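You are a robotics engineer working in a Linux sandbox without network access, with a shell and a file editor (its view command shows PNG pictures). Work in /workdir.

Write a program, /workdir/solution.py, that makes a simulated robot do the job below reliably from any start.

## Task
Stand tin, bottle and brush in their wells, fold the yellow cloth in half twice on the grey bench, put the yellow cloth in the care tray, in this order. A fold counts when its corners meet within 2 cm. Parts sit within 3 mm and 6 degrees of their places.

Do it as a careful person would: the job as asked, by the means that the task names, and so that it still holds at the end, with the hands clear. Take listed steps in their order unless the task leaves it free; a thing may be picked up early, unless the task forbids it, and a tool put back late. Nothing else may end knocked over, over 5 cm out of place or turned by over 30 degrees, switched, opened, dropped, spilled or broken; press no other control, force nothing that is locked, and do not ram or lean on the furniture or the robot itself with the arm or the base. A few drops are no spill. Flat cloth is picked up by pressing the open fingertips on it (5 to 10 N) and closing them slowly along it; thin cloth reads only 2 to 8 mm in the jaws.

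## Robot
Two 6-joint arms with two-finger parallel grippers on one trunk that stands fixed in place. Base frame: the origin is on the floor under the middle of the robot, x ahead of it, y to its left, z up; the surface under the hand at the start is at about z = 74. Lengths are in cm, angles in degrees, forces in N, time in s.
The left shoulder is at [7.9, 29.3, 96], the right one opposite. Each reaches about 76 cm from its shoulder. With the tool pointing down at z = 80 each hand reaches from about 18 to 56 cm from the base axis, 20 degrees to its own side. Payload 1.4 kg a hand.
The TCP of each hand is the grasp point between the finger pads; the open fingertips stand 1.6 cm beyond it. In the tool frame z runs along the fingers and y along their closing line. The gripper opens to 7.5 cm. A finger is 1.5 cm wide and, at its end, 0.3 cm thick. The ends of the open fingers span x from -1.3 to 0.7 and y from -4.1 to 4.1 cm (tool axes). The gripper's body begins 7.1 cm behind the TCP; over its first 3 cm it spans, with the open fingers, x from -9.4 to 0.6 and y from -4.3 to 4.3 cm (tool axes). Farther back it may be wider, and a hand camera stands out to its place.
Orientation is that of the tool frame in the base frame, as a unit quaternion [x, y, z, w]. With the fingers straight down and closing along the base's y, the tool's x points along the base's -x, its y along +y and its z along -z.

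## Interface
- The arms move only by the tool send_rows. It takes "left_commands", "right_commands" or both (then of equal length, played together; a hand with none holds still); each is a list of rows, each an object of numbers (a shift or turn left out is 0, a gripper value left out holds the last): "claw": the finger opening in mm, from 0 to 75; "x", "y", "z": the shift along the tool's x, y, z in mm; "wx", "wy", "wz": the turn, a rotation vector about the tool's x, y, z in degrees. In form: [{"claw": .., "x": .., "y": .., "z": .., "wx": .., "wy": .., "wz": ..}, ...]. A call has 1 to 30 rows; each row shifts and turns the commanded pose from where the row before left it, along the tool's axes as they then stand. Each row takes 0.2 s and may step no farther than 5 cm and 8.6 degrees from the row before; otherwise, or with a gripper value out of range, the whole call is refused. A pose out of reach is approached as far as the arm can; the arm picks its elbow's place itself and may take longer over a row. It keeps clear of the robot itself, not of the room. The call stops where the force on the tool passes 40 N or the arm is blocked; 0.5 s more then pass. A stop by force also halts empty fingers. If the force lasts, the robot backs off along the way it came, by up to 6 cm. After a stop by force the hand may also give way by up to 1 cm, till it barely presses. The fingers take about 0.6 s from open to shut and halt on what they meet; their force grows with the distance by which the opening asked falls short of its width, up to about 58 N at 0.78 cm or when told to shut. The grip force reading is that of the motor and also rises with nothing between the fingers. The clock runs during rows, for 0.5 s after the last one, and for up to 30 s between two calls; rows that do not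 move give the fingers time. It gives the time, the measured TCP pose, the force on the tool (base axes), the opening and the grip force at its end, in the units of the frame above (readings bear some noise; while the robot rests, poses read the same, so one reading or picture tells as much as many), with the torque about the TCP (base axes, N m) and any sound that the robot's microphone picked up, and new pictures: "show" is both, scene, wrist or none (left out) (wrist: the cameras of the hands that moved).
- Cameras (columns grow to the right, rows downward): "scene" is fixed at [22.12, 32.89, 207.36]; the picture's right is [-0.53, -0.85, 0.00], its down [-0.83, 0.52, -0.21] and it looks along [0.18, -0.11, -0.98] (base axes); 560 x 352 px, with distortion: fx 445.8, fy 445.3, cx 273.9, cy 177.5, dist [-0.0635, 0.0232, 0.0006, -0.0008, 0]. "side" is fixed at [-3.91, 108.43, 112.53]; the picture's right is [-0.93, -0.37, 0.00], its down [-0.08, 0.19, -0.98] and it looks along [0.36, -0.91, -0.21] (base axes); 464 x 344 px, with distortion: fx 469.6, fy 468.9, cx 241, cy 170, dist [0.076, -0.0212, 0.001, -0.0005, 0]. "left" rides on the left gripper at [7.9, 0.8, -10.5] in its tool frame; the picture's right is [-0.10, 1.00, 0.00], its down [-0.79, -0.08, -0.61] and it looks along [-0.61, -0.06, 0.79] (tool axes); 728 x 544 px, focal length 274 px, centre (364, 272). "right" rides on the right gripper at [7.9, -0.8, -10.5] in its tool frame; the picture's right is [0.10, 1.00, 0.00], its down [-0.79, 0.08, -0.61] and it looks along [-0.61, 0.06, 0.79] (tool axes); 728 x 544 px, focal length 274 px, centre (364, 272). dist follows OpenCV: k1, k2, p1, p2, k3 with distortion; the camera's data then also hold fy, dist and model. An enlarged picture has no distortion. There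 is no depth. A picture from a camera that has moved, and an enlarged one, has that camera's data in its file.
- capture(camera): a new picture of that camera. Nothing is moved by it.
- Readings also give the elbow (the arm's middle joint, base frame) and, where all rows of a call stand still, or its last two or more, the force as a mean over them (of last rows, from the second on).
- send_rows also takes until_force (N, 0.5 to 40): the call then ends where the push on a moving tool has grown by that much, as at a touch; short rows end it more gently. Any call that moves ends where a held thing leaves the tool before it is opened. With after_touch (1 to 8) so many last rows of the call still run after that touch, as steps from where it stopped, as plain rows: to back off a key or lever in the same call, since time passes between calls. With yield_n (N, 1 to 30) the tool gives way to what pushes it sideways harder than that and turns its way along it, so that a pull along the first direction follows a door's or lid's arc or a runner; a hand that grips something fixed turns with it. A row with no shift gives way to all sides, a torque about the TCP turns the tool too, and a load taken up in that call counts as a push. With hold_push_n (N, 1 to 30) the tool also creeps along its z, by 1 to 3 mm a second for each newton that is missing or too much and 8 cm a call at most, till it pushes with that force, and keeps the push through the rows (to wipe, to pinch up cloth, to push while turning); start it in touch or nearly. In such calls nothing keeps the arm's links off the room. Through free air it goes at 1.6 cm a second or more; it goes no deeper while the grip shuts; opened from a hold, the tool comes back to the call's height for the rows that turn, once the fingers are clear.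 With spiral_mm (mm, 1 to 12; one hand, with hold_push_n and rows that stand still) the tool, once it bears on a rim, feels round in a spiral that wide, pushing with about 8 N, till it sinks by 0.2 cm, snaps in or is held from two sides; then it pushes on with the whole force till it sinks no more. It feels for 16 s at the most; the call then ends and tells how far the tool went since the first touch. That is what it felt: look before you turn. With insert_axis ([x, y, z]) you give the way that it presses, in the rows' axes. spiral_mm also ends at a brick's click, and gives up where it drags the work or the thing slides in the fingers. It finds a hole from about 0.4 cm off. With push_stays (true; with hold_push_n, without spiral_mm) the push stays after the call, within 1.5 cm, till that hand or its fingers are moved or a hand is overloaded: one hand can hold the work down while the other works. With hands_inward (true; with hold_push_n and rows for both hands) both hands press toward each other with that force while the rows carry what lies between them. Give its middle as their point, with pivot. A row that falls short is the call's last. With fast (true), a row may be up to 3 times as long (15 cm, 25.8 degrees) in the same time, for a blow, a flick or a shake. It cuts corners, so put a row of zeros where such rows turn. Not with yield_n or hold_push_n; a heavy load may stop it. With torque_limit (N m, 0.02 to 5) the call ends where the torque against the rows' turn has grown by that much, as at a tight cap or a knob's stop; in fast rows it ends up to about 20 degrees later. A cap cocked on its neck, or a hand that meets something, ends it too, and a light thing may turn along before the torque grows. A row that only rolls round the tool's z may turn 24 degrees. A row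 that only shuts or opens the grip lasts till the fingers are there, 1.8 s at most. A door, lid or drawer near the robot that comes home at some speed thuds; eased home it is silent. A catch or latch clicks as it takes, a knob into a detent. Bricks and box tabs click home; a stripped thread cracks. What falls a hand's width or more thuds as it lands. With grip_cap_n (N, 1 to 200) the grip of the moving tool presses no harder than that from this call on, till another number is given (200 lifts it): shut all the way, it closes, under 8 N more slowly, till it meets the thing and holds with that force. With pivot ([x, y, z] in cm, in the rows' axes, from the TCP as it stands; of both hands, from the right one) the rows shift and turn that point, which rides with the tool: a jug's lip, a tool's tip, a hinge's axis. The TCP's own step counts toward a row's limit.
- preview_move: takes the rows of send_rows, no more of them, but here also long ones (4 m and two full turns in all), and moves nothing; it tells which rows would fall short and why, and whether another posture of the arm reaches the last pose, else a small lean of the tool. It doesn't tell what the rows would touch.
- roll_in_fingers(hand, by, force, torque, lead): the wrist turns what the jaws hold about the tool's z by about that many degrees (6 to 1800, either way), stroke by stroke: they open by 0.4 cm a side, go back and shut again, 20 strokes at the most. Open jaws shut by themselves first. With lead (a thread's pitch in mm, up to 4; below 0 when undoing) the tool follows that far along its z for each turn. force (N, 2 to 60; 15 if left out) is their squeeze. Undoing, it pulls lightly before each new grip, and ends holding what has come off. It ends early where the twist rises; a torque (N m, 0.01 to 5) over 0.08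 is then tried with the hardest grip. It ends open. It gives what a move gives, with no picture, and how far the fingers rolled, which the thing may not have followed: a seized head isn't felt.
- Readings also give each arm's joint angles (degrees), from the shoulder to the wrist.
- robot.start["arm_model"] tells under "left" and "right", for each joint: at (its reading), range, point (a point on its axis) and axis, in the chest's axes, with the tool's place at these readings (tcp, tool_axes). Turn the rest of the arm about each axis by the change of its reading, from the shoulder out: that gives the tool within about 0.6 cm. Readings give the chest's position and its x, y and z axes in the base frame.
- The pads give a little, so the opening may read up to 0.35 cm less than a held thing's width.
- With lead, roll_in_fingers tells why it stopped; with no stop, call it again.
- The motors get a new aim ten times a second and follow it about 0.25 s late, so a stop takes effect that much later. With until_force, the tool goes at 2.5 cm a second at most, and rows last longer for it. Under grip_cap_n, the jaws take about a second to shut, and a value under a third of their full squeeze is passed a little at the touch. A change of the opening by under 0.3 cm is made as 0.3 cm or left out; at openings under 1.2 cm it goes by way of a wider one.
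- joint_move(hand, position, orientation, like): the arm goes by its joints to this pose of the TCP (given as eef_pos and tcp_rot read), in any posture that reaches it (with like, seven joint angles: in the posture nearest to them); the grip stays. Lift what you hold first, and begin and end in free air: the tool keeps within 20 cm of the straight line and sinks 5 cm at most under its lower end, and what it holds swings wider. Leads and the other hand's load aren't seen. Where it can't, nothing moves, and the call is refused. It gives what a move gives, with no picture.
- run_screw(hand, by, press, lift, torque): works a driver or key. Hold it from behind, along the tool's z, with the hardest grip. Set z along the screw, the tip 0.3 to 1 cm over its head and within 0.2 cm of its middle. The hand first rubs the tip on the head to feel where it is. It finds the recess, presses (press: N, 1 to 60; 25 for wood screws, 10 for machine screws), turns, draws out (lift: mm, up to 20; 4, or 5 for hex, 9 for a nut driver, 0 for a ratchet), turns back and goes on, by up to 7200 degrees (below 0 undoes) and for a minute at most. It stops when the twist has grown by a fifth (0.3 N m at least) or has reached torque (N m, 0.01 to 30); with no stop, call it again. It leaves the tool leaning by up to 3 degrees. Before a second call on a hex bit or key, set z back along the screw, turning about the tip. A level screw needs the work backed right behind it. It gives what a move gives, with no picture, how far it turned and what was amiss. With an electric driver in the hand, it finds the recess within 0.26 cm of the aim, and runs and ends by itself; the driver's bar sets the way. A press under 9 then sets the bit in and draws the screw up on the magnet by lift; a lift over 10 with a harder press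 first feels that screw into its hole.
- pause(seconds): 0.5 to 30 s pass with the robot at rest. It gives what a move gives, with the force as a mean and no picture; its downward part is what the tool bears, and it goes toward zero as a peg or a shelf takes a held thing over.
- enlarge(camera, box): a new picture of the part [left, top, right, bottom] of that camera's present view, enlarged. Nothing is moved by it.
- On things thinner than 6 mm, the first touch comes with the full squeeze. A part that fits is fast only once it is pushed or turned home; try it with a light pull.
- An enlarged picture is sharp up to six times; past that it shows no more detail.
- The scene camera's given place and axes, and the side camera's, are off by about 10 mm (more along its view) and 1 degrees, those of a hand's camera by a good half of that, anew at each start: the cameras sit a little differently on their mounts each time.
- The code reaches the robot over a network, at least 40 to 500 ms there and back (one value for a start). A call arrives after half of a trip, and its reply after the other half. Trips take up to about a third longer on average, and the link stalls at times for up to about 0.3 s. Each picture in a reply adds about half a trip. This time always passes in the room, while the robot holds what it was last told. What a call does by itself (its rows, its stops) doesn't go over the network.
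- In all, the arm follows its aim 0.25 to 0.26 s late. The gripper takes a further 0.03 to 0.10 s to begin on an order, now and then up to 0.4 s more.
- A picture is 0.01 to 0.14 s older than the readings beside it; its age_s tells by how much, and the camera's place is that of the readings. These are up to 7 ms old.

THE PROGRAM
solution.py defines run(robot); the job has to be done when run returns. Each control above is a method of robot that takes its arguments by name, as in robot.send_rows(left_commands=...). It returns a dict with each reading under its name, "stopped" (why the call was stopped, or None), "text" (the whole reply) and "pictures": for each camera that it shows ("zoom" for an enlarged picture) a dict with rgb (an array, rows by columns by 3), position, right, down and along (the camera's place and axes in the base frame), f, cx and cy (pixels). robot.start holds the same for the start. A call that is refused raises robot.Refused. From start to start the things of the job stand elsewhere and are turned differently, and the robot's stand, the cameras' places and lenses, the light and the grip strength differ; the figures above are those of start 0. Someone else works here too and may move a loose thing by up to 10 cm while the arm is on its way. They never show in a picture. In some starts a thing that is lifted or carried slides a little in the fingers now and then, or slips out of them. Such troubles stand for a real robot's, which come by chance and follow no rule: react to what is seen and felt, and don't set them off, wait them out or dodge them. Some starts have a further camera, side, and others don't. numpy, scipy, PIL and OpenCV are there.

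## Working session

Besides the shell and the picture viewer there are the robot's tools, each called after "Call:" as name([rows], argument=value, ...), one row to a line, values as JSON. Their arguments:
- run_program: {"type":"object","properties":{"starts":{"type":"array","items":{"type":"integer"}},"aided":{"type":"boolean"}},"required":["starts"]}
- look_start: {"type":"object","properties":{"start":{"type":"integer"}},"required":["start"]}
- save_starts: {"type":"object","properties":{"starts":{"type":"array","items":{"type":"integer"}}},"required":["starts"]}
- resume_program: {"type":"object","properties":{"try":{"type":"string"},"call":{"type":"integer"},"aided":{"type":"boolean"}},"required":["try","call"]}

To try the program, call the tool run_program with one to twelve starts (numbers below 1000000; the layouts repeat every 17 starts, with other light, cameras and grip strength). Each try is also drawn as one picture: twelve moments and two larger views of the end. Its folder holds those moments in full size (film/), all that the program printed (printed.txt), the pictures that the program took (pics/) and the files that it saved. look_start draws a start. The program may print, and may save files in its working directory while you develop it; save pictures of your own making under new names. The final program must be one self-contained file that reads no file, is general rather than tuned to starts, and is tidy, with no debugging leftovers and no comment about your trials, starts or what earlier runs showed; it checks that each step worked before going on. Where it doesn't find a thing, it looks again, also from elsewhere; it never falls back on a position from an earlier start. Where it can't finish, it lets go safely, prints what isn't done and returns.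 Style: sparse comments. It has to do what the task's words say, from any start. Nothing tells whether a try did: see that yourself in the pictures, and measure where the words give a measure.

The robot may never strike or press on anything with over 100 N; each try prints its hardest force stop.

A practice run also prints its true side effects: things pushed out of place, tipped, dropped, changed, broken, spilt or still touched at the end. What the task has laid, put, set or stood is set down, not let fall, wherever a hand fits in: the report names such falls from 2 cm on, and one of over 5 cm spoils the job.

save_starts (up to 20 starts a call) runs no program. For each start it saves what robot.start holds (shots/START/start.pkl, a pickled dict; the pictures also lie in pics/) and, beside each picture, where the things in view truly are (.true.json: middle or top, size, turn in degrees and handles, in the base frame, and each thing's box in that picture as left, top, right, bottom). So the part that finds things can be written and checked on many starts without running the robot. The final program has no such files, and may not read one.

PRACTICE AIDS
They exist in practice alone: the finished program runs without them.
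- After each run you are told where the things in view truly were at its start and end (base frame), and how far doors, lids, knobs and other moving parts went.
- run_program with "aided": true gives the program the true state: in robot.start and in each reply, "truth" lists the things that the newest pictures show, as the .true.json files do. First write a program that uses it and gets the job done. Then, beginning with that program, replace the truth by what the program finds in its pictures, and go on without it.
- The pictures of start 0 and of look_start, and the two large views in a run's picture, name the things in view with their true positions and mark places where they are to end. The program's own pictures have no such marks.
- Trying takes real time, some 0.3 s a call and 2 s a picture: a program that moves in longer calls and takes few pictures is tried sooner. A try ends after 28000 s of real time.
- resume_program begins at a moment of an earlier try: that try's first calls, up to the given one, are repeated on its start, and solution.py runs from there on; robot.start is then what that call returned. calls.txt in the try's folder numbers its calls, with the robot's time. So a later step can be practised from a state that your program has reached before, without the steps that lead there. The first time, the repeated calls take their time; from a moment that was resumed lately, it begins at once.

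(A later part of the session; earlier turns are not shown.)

View /workdir/t.png

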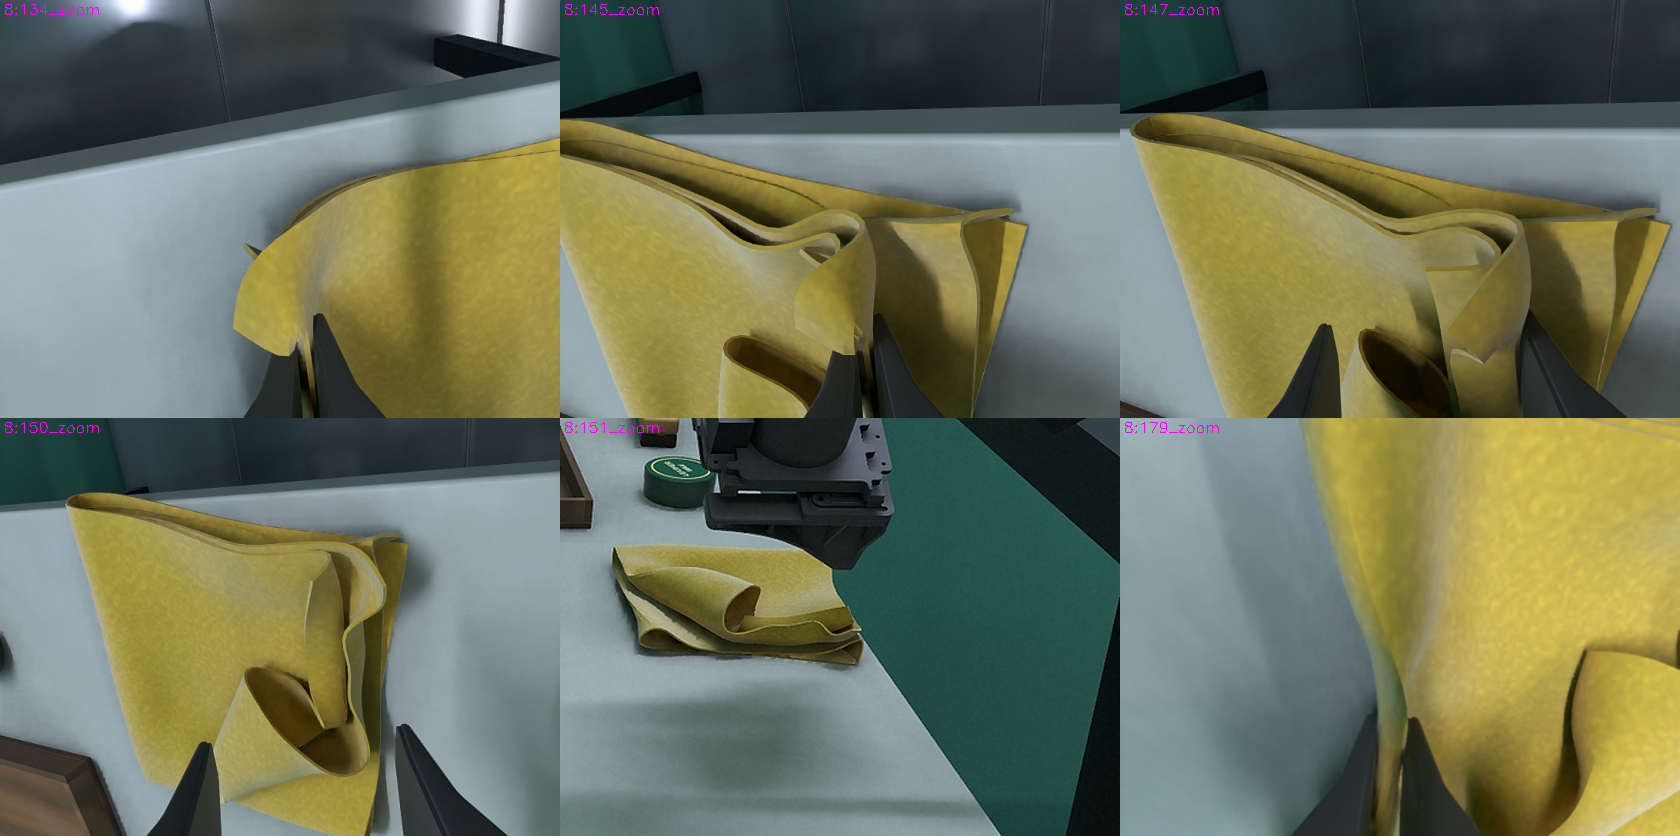

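```bash
cd /workdir; cat src/d_arm.py | sed -n '1,204p' | grep -v '^\s*$' | cut -c1-160; cat src/h_cloth.py | grep -v '^\s*$'
```

```text
# ---------------------------------------------------------------- the arms
FINGERTIP = np.array([0.1, 0.0, 1.6])
FINGER_BACK = np.array([[0.65, 0.31, 1.3], [0.64, 0.74, -1.1], [0.65, 2.355, -5.0]])
FINGER_FRONT = np.array([[-0.74, 0, 1.3], [-1.98, 0, -0.2], [-3.12, 0, -2.2], [-4.03, 0, -3.6]])
FINGER_END = np.array([[0.64, 0.1, 1.6], [0.64, 0.2, 1.6]])
MOUNT_DOUBT = np.array([0.5, 0.5, 0.5, 0.35, 0.35, 0.9])
def tip_pose(point, rotation):
    """The tool pose that puts the middle of the fingertips at this point."""
    return frame(rotation, np.asarray(point) - rotation @ FINGERTIP)
def tip_of(pose):
    return apply(pose, FINGERTIP)
def finger_edges(opening):
    model = []
    for side in (-1, 1):
        mirror = np.array([1, side, 1])
        for line, outward, count in ((FINGER_BACK, (0, 1, 0), 9), (FINGER_FRONT, (0, -1, 0), 4), (FINGER_END, UP, 4)):
            line = (line + [0, opening / 2, 0]) * mirror
            for start, end in zip(line, line[1:]):
                points = np.linspace(start, end, count + 2)[1:-1]
                model.append(edges(points, unit(end - start), outward * mirror, (0.15, 0.15, 0.15)))
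    return np.concatenate(model)
def hand_blocks(opening):
    """Convex pieces that cover the gripper, in the tool's frame."""
    blocks = [np.array([[x, y, z] for x in (-9.5, 0.9) for y in (-6.3, 6.3) for z in (-5.4, -14)])]
    tip = [[0.85, -0.15, 1.8], [0.85, 0.5, 1.8], [-0.8, -0.15, 1.8], [-0.8, 0.5, 1.8]]
    waist = [[0.85, -0.15, -1.1], [0.85, 0.95, -1.1], [-2.8, -0.15, -1.1], [-2.8, 0.95, -1.1]]
    root = [[0.85, -0.15, -6.0], [0.85, 3.0, -6.0], [-6.2, -0.15, -6.0], [-6.2, 3.0, -6.0]]
    for piece in (tip + waist, waist + root):
        blocks += [(np.array(piece) + [0, opening / 2, 0]) * [1, side, 1] for side in (-1, 1)]
    return blocks
class Arm:
    """One arm's geometry, and how its true pose differs from the pose that it reads."""
    # Joint offsets, the base's turn and shift, and the camera's turn and shift on its mount.
    USUAL = np.r_[np.zeros(6), 0.1, -0.7, 0.1, 0, 0, -0.2, np.zeros(6)]
    DOUBT = np.r_[0.5, 0.6, 0.6, 4.0, 2.0, 3.0, 0.25, 0.6, 1.5, 3.0, 3.0, 0.6]
    PLAY = np.array([0.15, 0.15, 0.15, 0.2, 0.2, 0.2])
    SAG = np.array([0, 0, 0, 0.07, 0.1, 0])
    # How far each joint stays behind its aim by friction.
    LAG = np.array([0.15, 1.1, 0.65, 0.55, 0.65, 0.5])
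    def __init__(self, name, start):
        self.name, self.side = name, 1.0 if name == "left" else -1.0
        self.foot = np.array(start["arm_model"][name]["point"][0]) + start["chest position"]
        self.shoulder_height = start["arm_model"][name]["point"][1][2] + start["chest position"][2]
        self.update(start)
        self.restart(self.read)
        self.mount = inverse(self.read) @ stated_pose(start["pictures"][name])
        self.errors = self.USUAL.copy()
        self.mount_guess, self.mount_weight = np.zeros(6), np.diag(1 / MOUNT_DOUBT)
        self.sightings = []
    def update(self, reply):
        self.read = frame(Rotation.from_quat(reply[self.name + "_tcp_rot"]).as_matrix(), reply[self.name + "_eef_pos"])
        self.opening = reply[self.name + "_grip_width"]
        self.force = np.array(reply[self.name + "_ft_force"])
        self.torque = np.array(reply[self.name + "_ft_torque"])
    def restart(self, read, sure=True):
        """Takes the robot's aim to be this pose. The goal is where the reading is meant to be."""
        self.aim, self.goal, self.lead, self.sure = read, read, np.zeros(6), sure
    def joints(self, pose):
        """The six joints' angles, axes and places for a tool pose as read."""
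        wrist, along = apply(pose, [-4.43, 0, -16.6]), pose[:3, 2]
        swing = bearing(wrist - self.foot)
        ahead, across = np.r_[heading(swing), 0], np.r_[heading(swing + 90), 0]
        nose = unit(np.cross(along, across))
        knuckle = wrist + 7.4 * np.cross(nose, across)
        shoulder = np.r_[self.foot[:2] + 2.0 * ahead[:2], self.shoulder_height]
        out, up = (knuckle - shoulder) @ ahead, knuckle[2] - shoulder[2]
        bend = np.arccos(np.clip((out ** 2 + up ** 2 - 26.4 ** 2 - 25.22 ** 2) / (2 * 26.4 * 25.22), -1, 1))
        lift = np.arctan2(out, up) - np.arctan2(25.22 * np.sin(bend), 26.4 + 25.22 * np.cos(bend))
        elbow = shoulder + 26.4 * (np.sin(lift) * ahead + np.cos(lift) * UP)
        pitch = np.arctan2(-nose[2], nose @ ahead) + np.pi - lift - bend
        roll = np.arctan2(-pose[:3, 0] @ np.cross(nose, along), -pose[:3, 0] @ nose)
        angles = np.degrees([np.radians(swing), lift, bend, pitch, np.arcsin(along @ across), roll])
        angles += [0, 0, 13.76, -13.76, 0, 0]
        return angles, [UP, across, across, across, nose, -along], [self.foot, shoulder, elbow, knuckle, wrist, wrist]
    def angles(self, pose):
        return self.joints(pose)[0]
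    def turned(self, pose, angles, sag=np.zeros(6)):
        """The pose after the joints have turned by these angles, and given way to the hand's weight."""
        _, axes, places = self.joints(pose)
        weight, total = apply(pose, [-4.2, 0, -12.5]), np.eye(4)
        for axis, place, angle, give in zip(axes, places, angles, sag):
            lever = weight - place
            total = total @ about(place, np.r_[axis * (angle + give * (lever[0] * axis[1] - lever[1] * axis[0])), 0, 0, 0])
        return total @ pose
    def as_true(self, read, errors):
        return about(self.foot, errors[6:12]) @ self.turned(read, errors[:6], self.SAG)
    @property
    def pose(self):
        return self.as_true(self.read, self.errors)
    @property
    def camera_on_tool(self):
        return self.mount @ about(np.zeros(3), self.errors[12:])
    def as_read(self, pose):
        read = pose
        for _ in range(3):
            read = read @ inverse(self.as_true(read, self.errors)) @ pose
        return frame(nearest_rotation(read[:3, :3]), read[:3, 3])
    def reaches(self, pose, margin=1.0):
        swing, lift, bend, pitch, yaw, roll = self.angles(self.as_read(pose))
        return (22 + 14 * margin < bend < 174 - 6 * margin and abs(pitch) < 87 - 5 * margin
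                and abs(roll) < 116 - 8 * margin and abs(yaw) < 60 and lift > -40 and abs(swing) < 100)
    def aim_for(self, pose):
        """The aim that brings the tool on to this true pose, each joint being led against its friction."""
        read = self.as_read(pose)
        self.lead = np.clip(self.lead + 4 * (self.angles(read) - self.angles(self.goal)), -self.LAG, self.LAG)
        self.goal = read
        return self.turned(read, self.lead)
    def corrected_aim(self):
        """The aim that takes out what each joint still misses of the goal."""
        miss = self.angles(self.goal) - self.angles(self.read)
        way = np.sign(miss)
        lead = way * np.clip(way * (self.lead + miss), 0.6 * self.LAG, self.LAG + 1.0)
        self.lead = np.where(np.abs(miss) > 0.1, lead, self.lead)
        return self.turned(self.goal, self.lead)
    def miss(self):
        """How far the tool is from its goal, in cm and in degrees."""
        change = change_of(self.read[:3, 3], self.goal @ inverse(self.read))
        return norm(change[3:]), norm(change[:3])
    def row_to(self, aim):
        step = inverse(self.aim) @ aim
        share = min(1.0, 4.9 / max(norm(step[:3, 3]), 1e-9), 8.5 / max(norm(turn_vector(step[:3, :3])), 1e-9))
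        step = between(np.eye(4), step, share)
        self.aim = self.aim @ step
        values = np.r_[10 * step[:3, 3], turn_vector(step[:3, :3])]
        return dict(zip(("x", "y", "z", "wx", "wy", "wz"), values.round(4).tolist()))
    def arc_to(self, pose):
        """The path to a pose along which all joints turn evenly."""
        angles = self.angles(self.as_read(pose)) - self.angles(self.goal)
        return [self.as_true(self.turned(self.goal, share * angles), self.errors) for share in (0.2, 0.4, 0.6, 0.8)] + [pose]
    def toward(self, place):
        return bearing(np.asarray(place)[:2] - self.foot[:2])
    def fit_fingers(self, view, opening):
        """Finds the camera's place on its mount from the outline of the fingers."""
        view.pose = np.eye(4)
        model, pivot = finger_edges(opening), self.mount[:3, 3]
        fits = []
        for x, y, z in np.mgrid[-0.5:0.6:0.5, -0.5:0.6:0.5, -1.4:1.5:1.4].reshape(3, -1).T:
            guess = inverse(self.mount @ frame(place=[x, y, z]))
            fits.append(Fit(view, guess, lambda eye: model, [0.6] * 3 + [1.0] * 3, (14, 9, 6, 4, 3, 3), pivot))
        best = max(fits, key=lambda fit: fit.hits)
        if best.share < 0.6:
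            return False
        self.mount_guess = change_of(np.zeros(3), inverse(self.mount) @ inverse(best.pose))
        self.mount_weight = np.diag(1 / np.array([0.2, 0.3, 0.3, 0.06, 0.06, 0.08]))
        self.calibrate()
        return True
    def add_sighting(self, read, camera, fit, guess, pivot):
        """Notes where a fit of the tray puts the camera at this reading."""
        _, axes, places = self.joints(read)
        to_tray = inverse(guess)
        play = np.array([change_of(pivot, to_tray @ about(place, np.r_[axis * angle, 0, 0, 0]) @ guess)
                         for axis, place, angle in zip(axes, places, self.PLAY)])
        spread = np.linalg.inv(fit.information + 1e-3 * np.eye(6)) + play.T @ play + 0.03 ** 2 * np.eye(6)
        self.sightings.append((read, camera, guess, pivot, np.linalg.cholesky(np.linalg.inv(spread)).T))
        self.calibrate()
    def calibrate(self):
        def misses(errors):
            on_tool = self.mount @ about(np.zeros(3), errors[12:])
            out = [(errors - self.USUAL)[:12] / self.DOUBT, self.mount_weight @ (errors[12:] - self.mount_guess)]
            for read, camera, tray, pivot, weight in self.sightings[:6] + self.sightings[6:][-6:]:
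                expected = self.as_true(read, errors) @ on_tool
                out.append(weight @ change_of(pivot, inverse(tray) @ expected @ inverse(camera) @ tray))
            return np.concatenate(out)
        self.errors = least_squares(misses, self.errors, loss="soft_l1", f_scale=2.5, max_nfev=4).x
def stated_pose(picture):
    axes = np.array([picture["right"], picture["down"], picture["along"]], float).T
    return frame(nearest_rotation(axes), picture["position"])
# ---------------------------------------------------------------- seeing the cloth and the bench
def outlines(view, mask, blocked, z):
    """The outlines of a mask's patches on a level, largest first, without their blocked parts."""
    mask = cv2.morphologyEx((mask & (view.hidden == 0)).astype(np.uint8), cv2.MORPH_OPEN, np.ones((3, 3), np.uint8))
    contours = cv2.findContours(mask, cv2.RETR_EXTERNAL, cv2.CHAIN_APPROX_NONE)[0]
    blocked = np.pad((view.hidden | blocked)[1:-1, 1:-1], 1, constant_values=1)
    blocked = cv2.dilate(blocked, np.ones((5, 5), np.uint8))
    patches = []
    for contour in sorted(contours, key=cv2.contourArea, reverse=True)[:5]:
        pixels = contour[blocked[contour[:, 0, 1], contour[:, 0, 0]] == 0, 0]
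        points = view.on_level(pixels, z)
        points = points[(apply(inverse(view.pose), points)[:, 2] > 0) & (np.abs(points[:, :2] - (45, 15)) < 55).all(1)]
        if len(points) > 30:
            points[:, 2] = BENCH
            patches.append(points[np.unique(np.rint(points / 0.15), axis=0, return_index=True)[1]])
    return patches
def cloth_patches(view, height=0.15):
    return outlines(view, is_yellow(view.rgb), False, BENCH + height)
def cloth_outline(view, height=0.15):
    return (cloth_patches(view, height) + [np.zeros((0, 3))])[0]
def fit_side(outline, start, end, width):
    """The straight part of an outline near a line, as a point and a direction, or None."""
    middle, along = (start + end) / 2, unit(end - start)
    across = np.cross(UP, along)
    run, off = (outline - middle) @ along, (outline - middle) @ across
    near = (np.abs(run) < norm(end - start) / 2) & (np.abs(off) < width)
    run, off = run[near], off[near]
    if len(run) < 12:
        return None
    slopes, offsets = np.mgrid[-0.3:0.31:0.02, -width:width:0.1].reshape(2, -1)
    votes = np.maximum(1 - ((off - slopes[:, None] * run - offsets[:, None]) / 0.35) ** 2, 0).sum(1)
    best = (votes * (1 - np.abs(slopes))).argmax()
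    close = np.abs(off - slopes[best] * run - offsets[best]) < 0.4
    if close.sum() < 12 or np.ptp(run[close]) < 2:
        return None
    slope, offset = np.polyfit(run[close], off[close], 1)
    return middle + offset * across, unit(along + slope * across)
def crossing(first, second):
    (point, along), (other, way) = first, second
    return point + along * np.cross(other - point, way)[2] / np.cross(along, way)[2]
def bench_edge(view, start, end, width):
    """The bench's edge near a line, as a point and a direction, or None."""
    cloth = cv2.dilate(is_yellow(view.rgb).astype(np.uint8), np.ones((7, 7), np.uint8))
    patches = outlines(view, (view.rgb.min(-1) > 0.52) | (cloth > 0), cloth, BENCH)
    return fit_side(patches[0], start, end, width) if patches else None
def cloth_corner(view, guess, outward, radius, height=0.15):
    """The cloth's outermost corner near a guess, or None."""
    outline = cloth_outline(view, height)
    near = outline[np.linalg.norm(outline - guess, axis=1) < radius]
    if len(near) < 15:
        return None
    corner = near[(near @ outward).argmax()]
    around = outline[np.linalg.norm(outline - corner, axis=1) < 2.5] - corner
    aside = around @ np.cross(UP, outward)
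    return corner if aside.min() < -1 and aside.max() > 1 and (around @ outward).max() < 0.2 else None
class Sheet:
    """A four-sided outline. Its corners are near left, near right, far right and far left, seen along a bearing."""
    def __init__(self, outline, ahead=0.0):
        box = cv2.boxPoints(cv2.minAreaRect(outline[:, :2].astype(np.float32))).astype(float)
        order = np.argsort([(bearing(corner - box.mean(0)) - 90 - ahead) % 360 for corner in box])
        box = np.c_[box, np.full(4, BENCH)][order]
        sides = [fit_side(outline, start, end, 2.0) or (start, unit(end - start))
                 for start, end in zip(box, np.roll(box, -1, 0))]
        self.corners = a, b, c, d = np.array([crossing(sides[k - 1], sides[k]) for k in range(4)])
        self.middle, self.outline = self.corners.mean(0), outline
        self.length, self.width = norm(b + c - a - d) / 2, norm(c + d - a - b) / 2
        self.right = unit(b + c - a - d)
        self.far = np.cross(UP, self.right)
    def measures(self, length, width, within):
        return abs(self.length - length) < within and abs(self.width - width) < within
```

```bash
cd /workdir; cat src/e_rig.py | grep -v '^\s*$' | cut -c1-170; grep -n -A1 '^def \|^class ' src/a_geometry.py src/b_pictures.py | grep -v '^--' | cut -d: -f3- | cut -c1-140 | grep -v '^$' | head -70; cat dev/dbg.py | cut -c1-200
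```

```text
# ---------------------------------------------------------------- moving and looking
class Rig:
    """The robot, moved along paths of true poses."""
    def __init__(self, robot):
        self.robot = robot
        self.arms = self.left, self.right = Arm("left", robot.start), Arm("right", robot.start)
        self.tray = self.overhead = None
    def note(self, reply):
        for arm in self.arms:
            arm.update(reply)
    def play(self, aims, openings=None, **options):
        """Sends the arms through their aims and openings, row by row. Returns why it stopped, or None."""
        for first in range(0, len(next(iter(aims.values()))), 30):
            commands = {}
            for arm, poses in aims.items():
                rows = [arm.row_to(pose) for pose in poses[first:first + 30]]
                for row, opening in zip(rows, (openings or {}).get(arm, [])[first:]):
                    row["claw"] = round(10 * float(opening), 2)
                commands[arm.name + "_commands"] = rows
            reply = self.robot.send_rows(**commands, **options)
            self.note(reply)
            if reply["stopped"]:
                for arm in aims:
                    arm.restart(arm.read)
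                return reply["stopped"]
        return None
    def move(self, paths, step=3.0, rest=3, opening=None, **options):
        """Moves the arms in step along straight lines through their lists of poses."""
        aims = {arm: [] for arm in paths}
        last = {arm: arm.as_true(arm.goal, arm.errors) for arm in paths}
        for poses in zip(*paths.values()):
            changes = [inverse(last[arm]) @ pose for arm, pose in zip(paths, poses)]
            count = max(max(norm(c[:3, 3]) / step, norm(turn_vector(c[:3, :3])) / 6.5) for c in changes)
            for arm, pose in zip(paths, poses):
                shares = np.linspace(0, 1, int(count) + 2)[1:]
                aims[arm] += [arm.aim_for(between(last[arm], pose, share)) for share in shares]
                last[arm] = pose
        aims = {arm: poses + poses[-1:] * rest for arm, poses in aims.items()}
        return self.play(aims, None if opening is None else {arm: [opening] for arm in paths}, **options)
    def settle(self, arms, near=0.15, level=0.35, tries=4):
        """Brings the tools to their goals, to so many cm and degrees."""
        for _ in range(tries):
            off = [arm for arm in arms if (np.array(arm.miss()) > (near, level)).any()]
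            if not off or self.play({arm: [arm.corrected_aim()] * 3 for arm in off}):
                break
    def grip(self, arms, openings, **options):
        """Sets the fingers to these openings, one after the other."""
        return self.play({arm: [arm.aim] * len(openings) for arm in arms}, {arm: openings for arm in arms}, **options)
    def jump(self, arm, pose):
        """Goes through free air by the joints, which also makes the robot's aim known."""
        read = arm.as_read(pose)
        swing, lift, bend, pitch, yaw, roll = arm.angles(read)
        like = [-arm.side * swing, lift, 0.0, bend, pitch, 90 + arm.side * yaw, arm.side * roll]
        try:
            self.note(self.robot.joint_move(hand=arm.name, position=read[:3, 3].tolist(), like=[float(a) for a in like],
                                            orientation=Rotation.from_matrix(read[:3, :3]).as_quat().tolist()))
        except self.robot.Refused:
            self.move({arm: arm.arc_to(pose)}, step=4.0)
            return
        arm.restart(read)
        self.play({arm: [read] * 2})
    def look(self, arm):
        view = View(self.robot.capture(camera=arm.name)["pictures"][arm.name], arm.pose @ arm.camera_on_tool)
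        for block in hand_blocks(arm.opening):
            view.hide(block, arm.pose)
        return view
    def overview(self, middle, half):
        """An enlarged view, from the scene camera, of the bench around a place."""
        picture, pose = self.overhead
        whole = View(picture, pose)
        around = whole.pixels(middle + half * np.c_[heading(np.arange(0, 360, 30)).T, np.zeros(12)])
        box = np.r_[np.clip(around.min(0), 0, whole.size - 20), np.clip(around.max(0), 20, whole.size)]
        return View(self.robot.enlarge(camera="scene", box=[int(v) for v in box])["pictures"]["zoom"], pose)
    def sight_tray(self, arm, view):
        """Calibrates the arm on the tray in this view, and corrects the view's pose."""
        eye = apply(inverse(self.tray), view.pose[:3, 3])
        doubt = np.array([4.0, 4.0, 4.0, 2.5, 2.5, 1.2]) / (1 + len(arm.sightings[:5]))
        guess = self.tray if len(arm.sightings) > 4 else align_tray(view, self.tray, eye, doubt)
        fit = Fit(view, guess, tray_edges, [2, 2, 2, 1, 1, 1], (12, 8, 5, 3, 3), eye)
        if fit.hits < 120 or fit.share < 0.45:
            return False
        view.pose = self.tray @ inverse(fit.pose) @ view.pose
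        arm.add_sighting(arm.read, view.pose, fit, self.tray, eye)
        return True
def within_reach(arm, place, yaw, lean, roll=0.0):
    """The pose nearest to this one that the arm reaches, by leaning more or else staying short."""
    inward = unit(np.r_[arm.foot[:2] - place[:2], 0])
    for short in np.arange(0, 40, 2.0):
        for extra in np.arange(0, max(36 - lean, 1), 5.0):
            pose = frame(pointing(yaw, lean + extra) @ turn([roll, 0, 0]), place + short * inward)
            if arm.reaches(pose):
                return pose
    raise Unfinished("no pose within the %s arm's reach" % arm.name)
def carried(arm, rotation, point):
    """The pose with the fingertips at this point that leans least from this rotation to be in reach."""
    axis = np.r_[heading(arm.toward(point) + 90), 0]
    for margin in (1.0, 0.2):
        for lean in sorted(np.arange(-20, 51, 2.5), key=lambda lean: abs(lean - 0.1)):
            pose = tip_pose(point, turn(-lean * axis) @ rotation)
            if arm.reaches(pose, margin):
                return pose
    raise Unfinished("a place is out of the %s arm's reach" % arm.name)
def park(rig, arm):
    swing = 70 if arm is rig.left else -35
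    pose = frame(pointing(swing, 10), np.r_[arm.foot[:2] + 23 * heading(swing), BENCH + 22])
    if norm(arm.pose[:3, 3] - pose[:3, 3]) > 4:
        rig.jump(arm, pose)
def locate_tray(rig):
    for attempt in range(3):
        picture = rig.robot.capture(camera="scene")["pictures"]["scene"]
        matrix = np.array([[picture["f"], 0, picture["cx"]], [0, picture.get("fy", picture["f"]), picture["cy"]], [0, 0, 1]])
        square = np.array([matrix[0], [0, picture["f"], picture["cy"]], matrix[2]])
        straight = cv2.undistort(np.asarray(picture["rgb"]), matrix, np.array(picture.get("dist", np.zeros(5))), None, square)
        view = View(dict(picture, rgb=straight), stated_pose(picture))
        fit = Fit(view, search_tray(view), tray_edges, [1, 1, 3, 1, 1, 1], (5, 4, 3, 2, 2))
        if fit.share > 0.3:
            rig.tray = flat(*fit.pose[:2, 3], bearing(fit.pose[:3, 0]))
            rig.overhead = picture, rig.tray @ inverse(fit.pose) @ view.pose
            return
        for arm in rig.arms:
            park(rig, arm)
    raise Unfinished("the tray was not found")
def find_tray_again(rig):
    for arm in rig.arms:
        park(rig, arm)
    view = rig.overview(rig.tray[:3, 3], 35)
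    fit = Fit(view, search_tray(view), tray_edges, [0.3, 0.3, 3, 1, 1, 0.2], (9, 6, 4, 3, 3))
    if fit.share < 0.3:
        raise Unfinished("the tray was not found")
    rig.tray = flat(*fit.pose[:2, 3], bearing(fit.pose[:3, 0]))
def tray_in(rig, view):
    """The tray's pose as a hand's camera sees it from close by, or None."""
    eye = apply(inverse(rig.tray), view.pose[:3, 3])
    def best_from(guess):
        starts = [guess @ flat(*step * axis, 0, 0) for axis in np.eye(2) for step in (-1.2, -0.6, 0.6, 1.2)] + [guess]
        return max((Fit(view, start, tray_edges, [0.7, 0.7, 1, 0.5, 0.5, 0.3], (12, 8, 5, 3, 3), eye) for start in starts),
                   key=lambda fit: fit.hits)
    fit = best_from(rig.tray)
    if fit.share < 0.75:
        guess = align_tray(view, rig.tray, np.zeros(3), np.array([0.2, 0.2, 4, 2, 2, 0.1]))
        fit = max(fit, best_from(guess), key=lambda fit: fit.hits)
    if fit.hits < 40 or fit.share < 0.55:
        return None
    if norm((fit.pose - rig.tray)[:2, 3]) > 0.9:
        rig.tray = flat(*fit.pose[:2, 3], bearing(fit.pose[:3, 0]))
    return fit.pose
# Poses for calibration: the tool's place from the tray's middle, its yaw, lean and roll.
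SURVEY = {
    "right": [(-8, -5, 20, 10, 25, 0), (-5, -12, 15, 65, 15, 8), (4, -6, 15, 5, 25, -8), (-6, 4, 15, -35, 20, 0),
              (-12, -8, 14, 15, 35, 0), (0, -6, 14, -10, 0, 0), (-4, -6, 17, 40, 30, -6), (-8, -2, 15, -15, 20, 8)],
    "left": [(-6, 8, 20, -55, 30, 0), (-12, 10, 14, -30, 35, 8), (2, 12, 14, -100, 25, -8), (-14, -2, 15, 0, 25, 0),
             (-2, 22, 12, -85, 30, 0), (-12, 16, 11, -10, 5, 0), (-6, 10, 16, -70, 30, 6), (-10, 6, 14, -20, 25, -6)],
}
def survey(rig, arm):
    """Calibrates an arm from pictures of the tray and of its own fingers."""
    brightest = None
    for x, y, height, yaw, lean, roll in SURVEY[arm.name]:
        rig.jump(arm, within_reach(arm, rig.tray[:3, 3] + [x, y, height], yaw, lean, roll))
        view = rig.look(arm)
        rig.sight_tray(arm, view)
        brightest = view.rgb if brightest is None else np.maximum(brightest, view.rgb)
        if len(arm.sightings) == 6:
            break
    if len(arm.sightings) < 4:
        raise Unfinished("the %s arm could not be calibrated" % arm.name)
    view.rgb, view.hidden = brightest, np.zeros_like(view.hidden)
    arm.fit_fingers(view, arm.opening)
class Unfinished(Exception):
src/a_geometry.py-19-    """A step could not be done."""
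def turn(vector):
src/a_geometry.py-25-    return cv2.Rodrigues(np.radians(np.asarray(vector, float)))[0]
def turn_vector(matrix):
src/a_geometry.py-29-    return Rotation.from_matrix(matrix).as_rotvec(degrees=True)
def frame(rotation=np.eye(3), place=(0, 0, 0)):
src/a_geometry.py-33-    pose = np.eye(4)
def inverse(pose):
3].T, -pose[:3, :3].T @ pose[:3, 3])
def apply(pose, points):
3].T + pose[:3, 3]
def about(pivot, change):
]."""
def change_of(pivot, pose):
3]), apply(pose, pivot) - pivot]
def shifted(pose, shift):
src/a_geometry.py-57-    return frame(place=shift) @ pose
def between(first, second, share):
3] @ turn(share * turn_vector(first[:3, :3].T @ second[:3, :3]))
def flat(x, y, yaw=0.0, z=BENCH):
src/a_geometry.py-66-    return frame(turn([0, 0, yaw]), [x, y, z])
def on_bench(point, height=0.0):
def pointing(yaw, lean=0.0):
src/a_geometry.py-74-    """The tool's rotation with the fingers down, leaning forward about their closing line."""
def bearing(vector):
src/a_geometry.py-79-    return float(np.degrees(np.arctan2(vector[1], vector[0])))
def heading(angle):
src/a_geometry.py-83-    return np.array([np.cos(np.radians(angle)), np.sin(np.radians(angle))])
def wrap(angle, period=360.0):
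src/a_geometry.py-87-    return (angle + period / 2) % period - period / 2
def norm(vector):
src/a_geometry.py-91-    return float(np.linalg.norm(vector))
def unit(vectors):
src/a_geometry.py-95-    vectors = np.asarray(vectors, float)
def nearest_rotation(matrix):
src/a_geometry.py-100-    left, _, right = np.linalg.svd(matrix)
class View:
src/b_pictures.py-4-    """An undistorted picture, its colours scaled so that the bench is white, and its camera's pose."""
class Plan:
src/b_pictures.py-50-    """A view redrawn as seen from above; rows run along x and columns along y."""
def is_brown(rgb):
src/b_pictures.py-64-    red, green, blue = np.moveaxis(rgb, -1, 0)
def is_green(rgb):
src/b_pictures.py-69-    red, green, _ = np.moveaxis(rgb, -1, 0)
def is_yellow(rgb):
src/b_pictures.py-74-    red, green, blue = np.moveaxis(rgb, -1, 0)
def edges(points, along, outward, contrast):
def find_edges(view, pose, model, reach):
src/b_pictures.py-85-    """Looks across each model edge for the nearest strong step in colour."""
class Fit:
src/b_pictures.py-105-    """A model's pose, refined until its edges lie on those of the picture."""
def circle(radius, count, middle=(0, 0)):
src/b_pictures.py-132-    normals = heading(np.arange(count) * 360 / count).T
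def rectangle(half, spacing, middle=(0, 0)):
src/b_pictures.py-137-    points, normals = [], []
def level_edges(shape, z, contrast):
src/b_pictures.py-148-    points, normals = shape
def faces(shape, eye):
def wall_outline(shape, foot, top, eye, contrast):
# ---- development aids
import pickle as _pk, time as _time
np.set_printoptions(precision=2, suppress=True, linewidth=220)
_T0 = _time.time()
def LOG(*a):
    with open('dbg.txt', 'a') as f: print(*a, file=f)
class Spy:
    def __init__(s, robot):
        s.r = robot; s.start = robot.start; s.Refused = robot.Refused; s.n = 0; s.truth = {t['name']: t for t in robot.start.get('truth', [])}; s.clock = 0
    def __getattr__(s, name):
        def call(**kw):
            t = _time.time(); r = getattr(s.r, name)(**kw); s.n += 1; s.last = r
            for x in r.get('truth', []): s.truth[x['name']] = x
            s.clock = r.get('clock', s.clock)
            hs = [h for h in ('left', 'right') if h + '_commands' in kw or kw.get('hand') == h]
            LOG('  #%d %s t=%.1f real=%.1f' % (s.n, name, s.clock, _time.time() - t), {k: (len(v) if k.endswith('commands') else v) for k, v in kw.items() if k not in ('position', 'orientation', 'like
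                *['%s p=%s F=%s T=%s w=%.2f g=%.0f' % (h[0], r[h + '_eef_pos'], r[h + '_ft_force'], r[h + '_ft_torque'], r[h + '_grip_width'], r[h + '_gripper_force']) for h in hs], r.get('stopped') o
            return r
        return call
_add = Arm.add_sighting
def _add2(self, read, camera, fit, guess, pivot):
    e = self.as_true(read, self.errors) @ self.camera_on_tool
    tcp = self.as_true(read, self.errors)[:3, 3]
    LOG('sighting', self.name, len(self.sightings), 'hits', fit.hits, 'share %.2f' % fit.share, 'predicted miss', change_of(tcp, camera @ inverse(e)))
    _add(self, read, camera, fit, guess, pivot)
Arm.add_sighting = _add2
def TW(rig):
    if not hasattr(rig, 'TW'):
        O = np.array(rig.robot.truth['care tray']['top']) + [0, -7.2, -0.6]
        rig.TW = rig.tray @ inverse(flat(O[0], O[1]))
    return rig.TW
def true_corners(rig):
    return apply(TW(rig), rig.robot.truth['yellow cloth']['own_corners'])
def zoom(rig, cam, P, half):
    P = apply(inverse(TW(rig)), P)
    if cam not in rig.robot.start['pictures']: return
    p = rig.robot.start['pictures'][cam]; q = np.array([p['right'], p['down'], p['along']]) @ (np.array(P) - p['position'])
    u = q[:2] / q[2] * p['f'] + [p['cx'], p['cy']]; H, W = p['rgb'].shape[:2]; a = half * p['f'] / q[2]; c = a * H / W
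    u = np.clip(u, [a, c], [W - a, H - c])
    return rig.robot.enlarge(camera=cam, box=[int(u[0] - a), int(u[1] - c), int(u[0] + a), int(u[1] + c)])
def tips(arm):
    return apply(arm.pose, [[0.1, s * (arm.opening / 2 + 0.15), 1.6] for s in (-1, 1)])
def setup(robot, arms='rl'):
    robot = Spy(robot); rig = Rig(robot)
    locate_tray(rig)
    if robot.truth: TW(rig)
    park(rig, rig.left)
    for arm in (rig.right, rig.left):
        if arm.name[0] in arms: survey(rig, arm)
        if arm is rig.right: park(rig, arm)
    return rig
def guarded(f):
    def run(robot):
        import traceback
        try: f(robot)
        except Unfinished as why: LOG('UNFINISHED', why)
        except Exception: LOG('UNFINISHED crash', traceback.format_exc())
    return run
def save_state(rig, name, **extra):
    import zlib, base64
    d = dict(arms=[dict(a.__dict__) for a in rig.arms], rig={k: v for k, v in rig.__dict__.items() if k not in ('robot', 'arms', 'left', 'right', 'overhead')}, extra=extra, truth=rig.robot.truth,
             overhead=(dict(rig.overhead[0], rgb=np.zeros_like(rig.overhead[0]['rgb'])), rig.overhead[1]), cams={c: dict(p, rgb=np.zeros_like(p['rgb'])) for c, p in rig.robot.start['pictures'].items()
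    open(name + '.state', 'w').write(base64.b64encode(zlib.compress(_pk.dumps(d))).decode())
    LOG('STATE', name, 'call', rig.robot.n, 'clock', rig.robot.clock, 'at', rig.left.read[:3, 3])
def load_state(robot):
    import zlib, base64
    now = np.r_[robot.start['left_eef_pos'], robot.start['right_eef_pos']]
    d = min((_pk.loads(zlib.decompress(base64.b64decode(s))) for s in STATES), key=lambda d: norm(np.r_[d['arms'][0]['read'][:3, 3], d['arms'][1]['read'][:3, 3]] - now))
    rig = Rig.__new__(Rig); rig.__dict__.update(d['rig']); rig.robot = Spy(robot); rig.robot.start = dict(robot.start, pictures=d['cams']); rig.overhead = d['overhead']
    rig.robot.truth = {**d['truth'], **rig.robot.truth}
    rig.arms = rig.left, rig.right = Arm.__new__(Arm), Arm.__new__(Arm)
    for a, v in zip(rig.arms, d['arms']): a.__dict__.update(v)
    LOG('resumed, off by', np.r_[rig.left.read[:3, 3], rig.right.read[:3, 3]] - now)
    rig.note(robot.start)
    return rig, d['extra']
```

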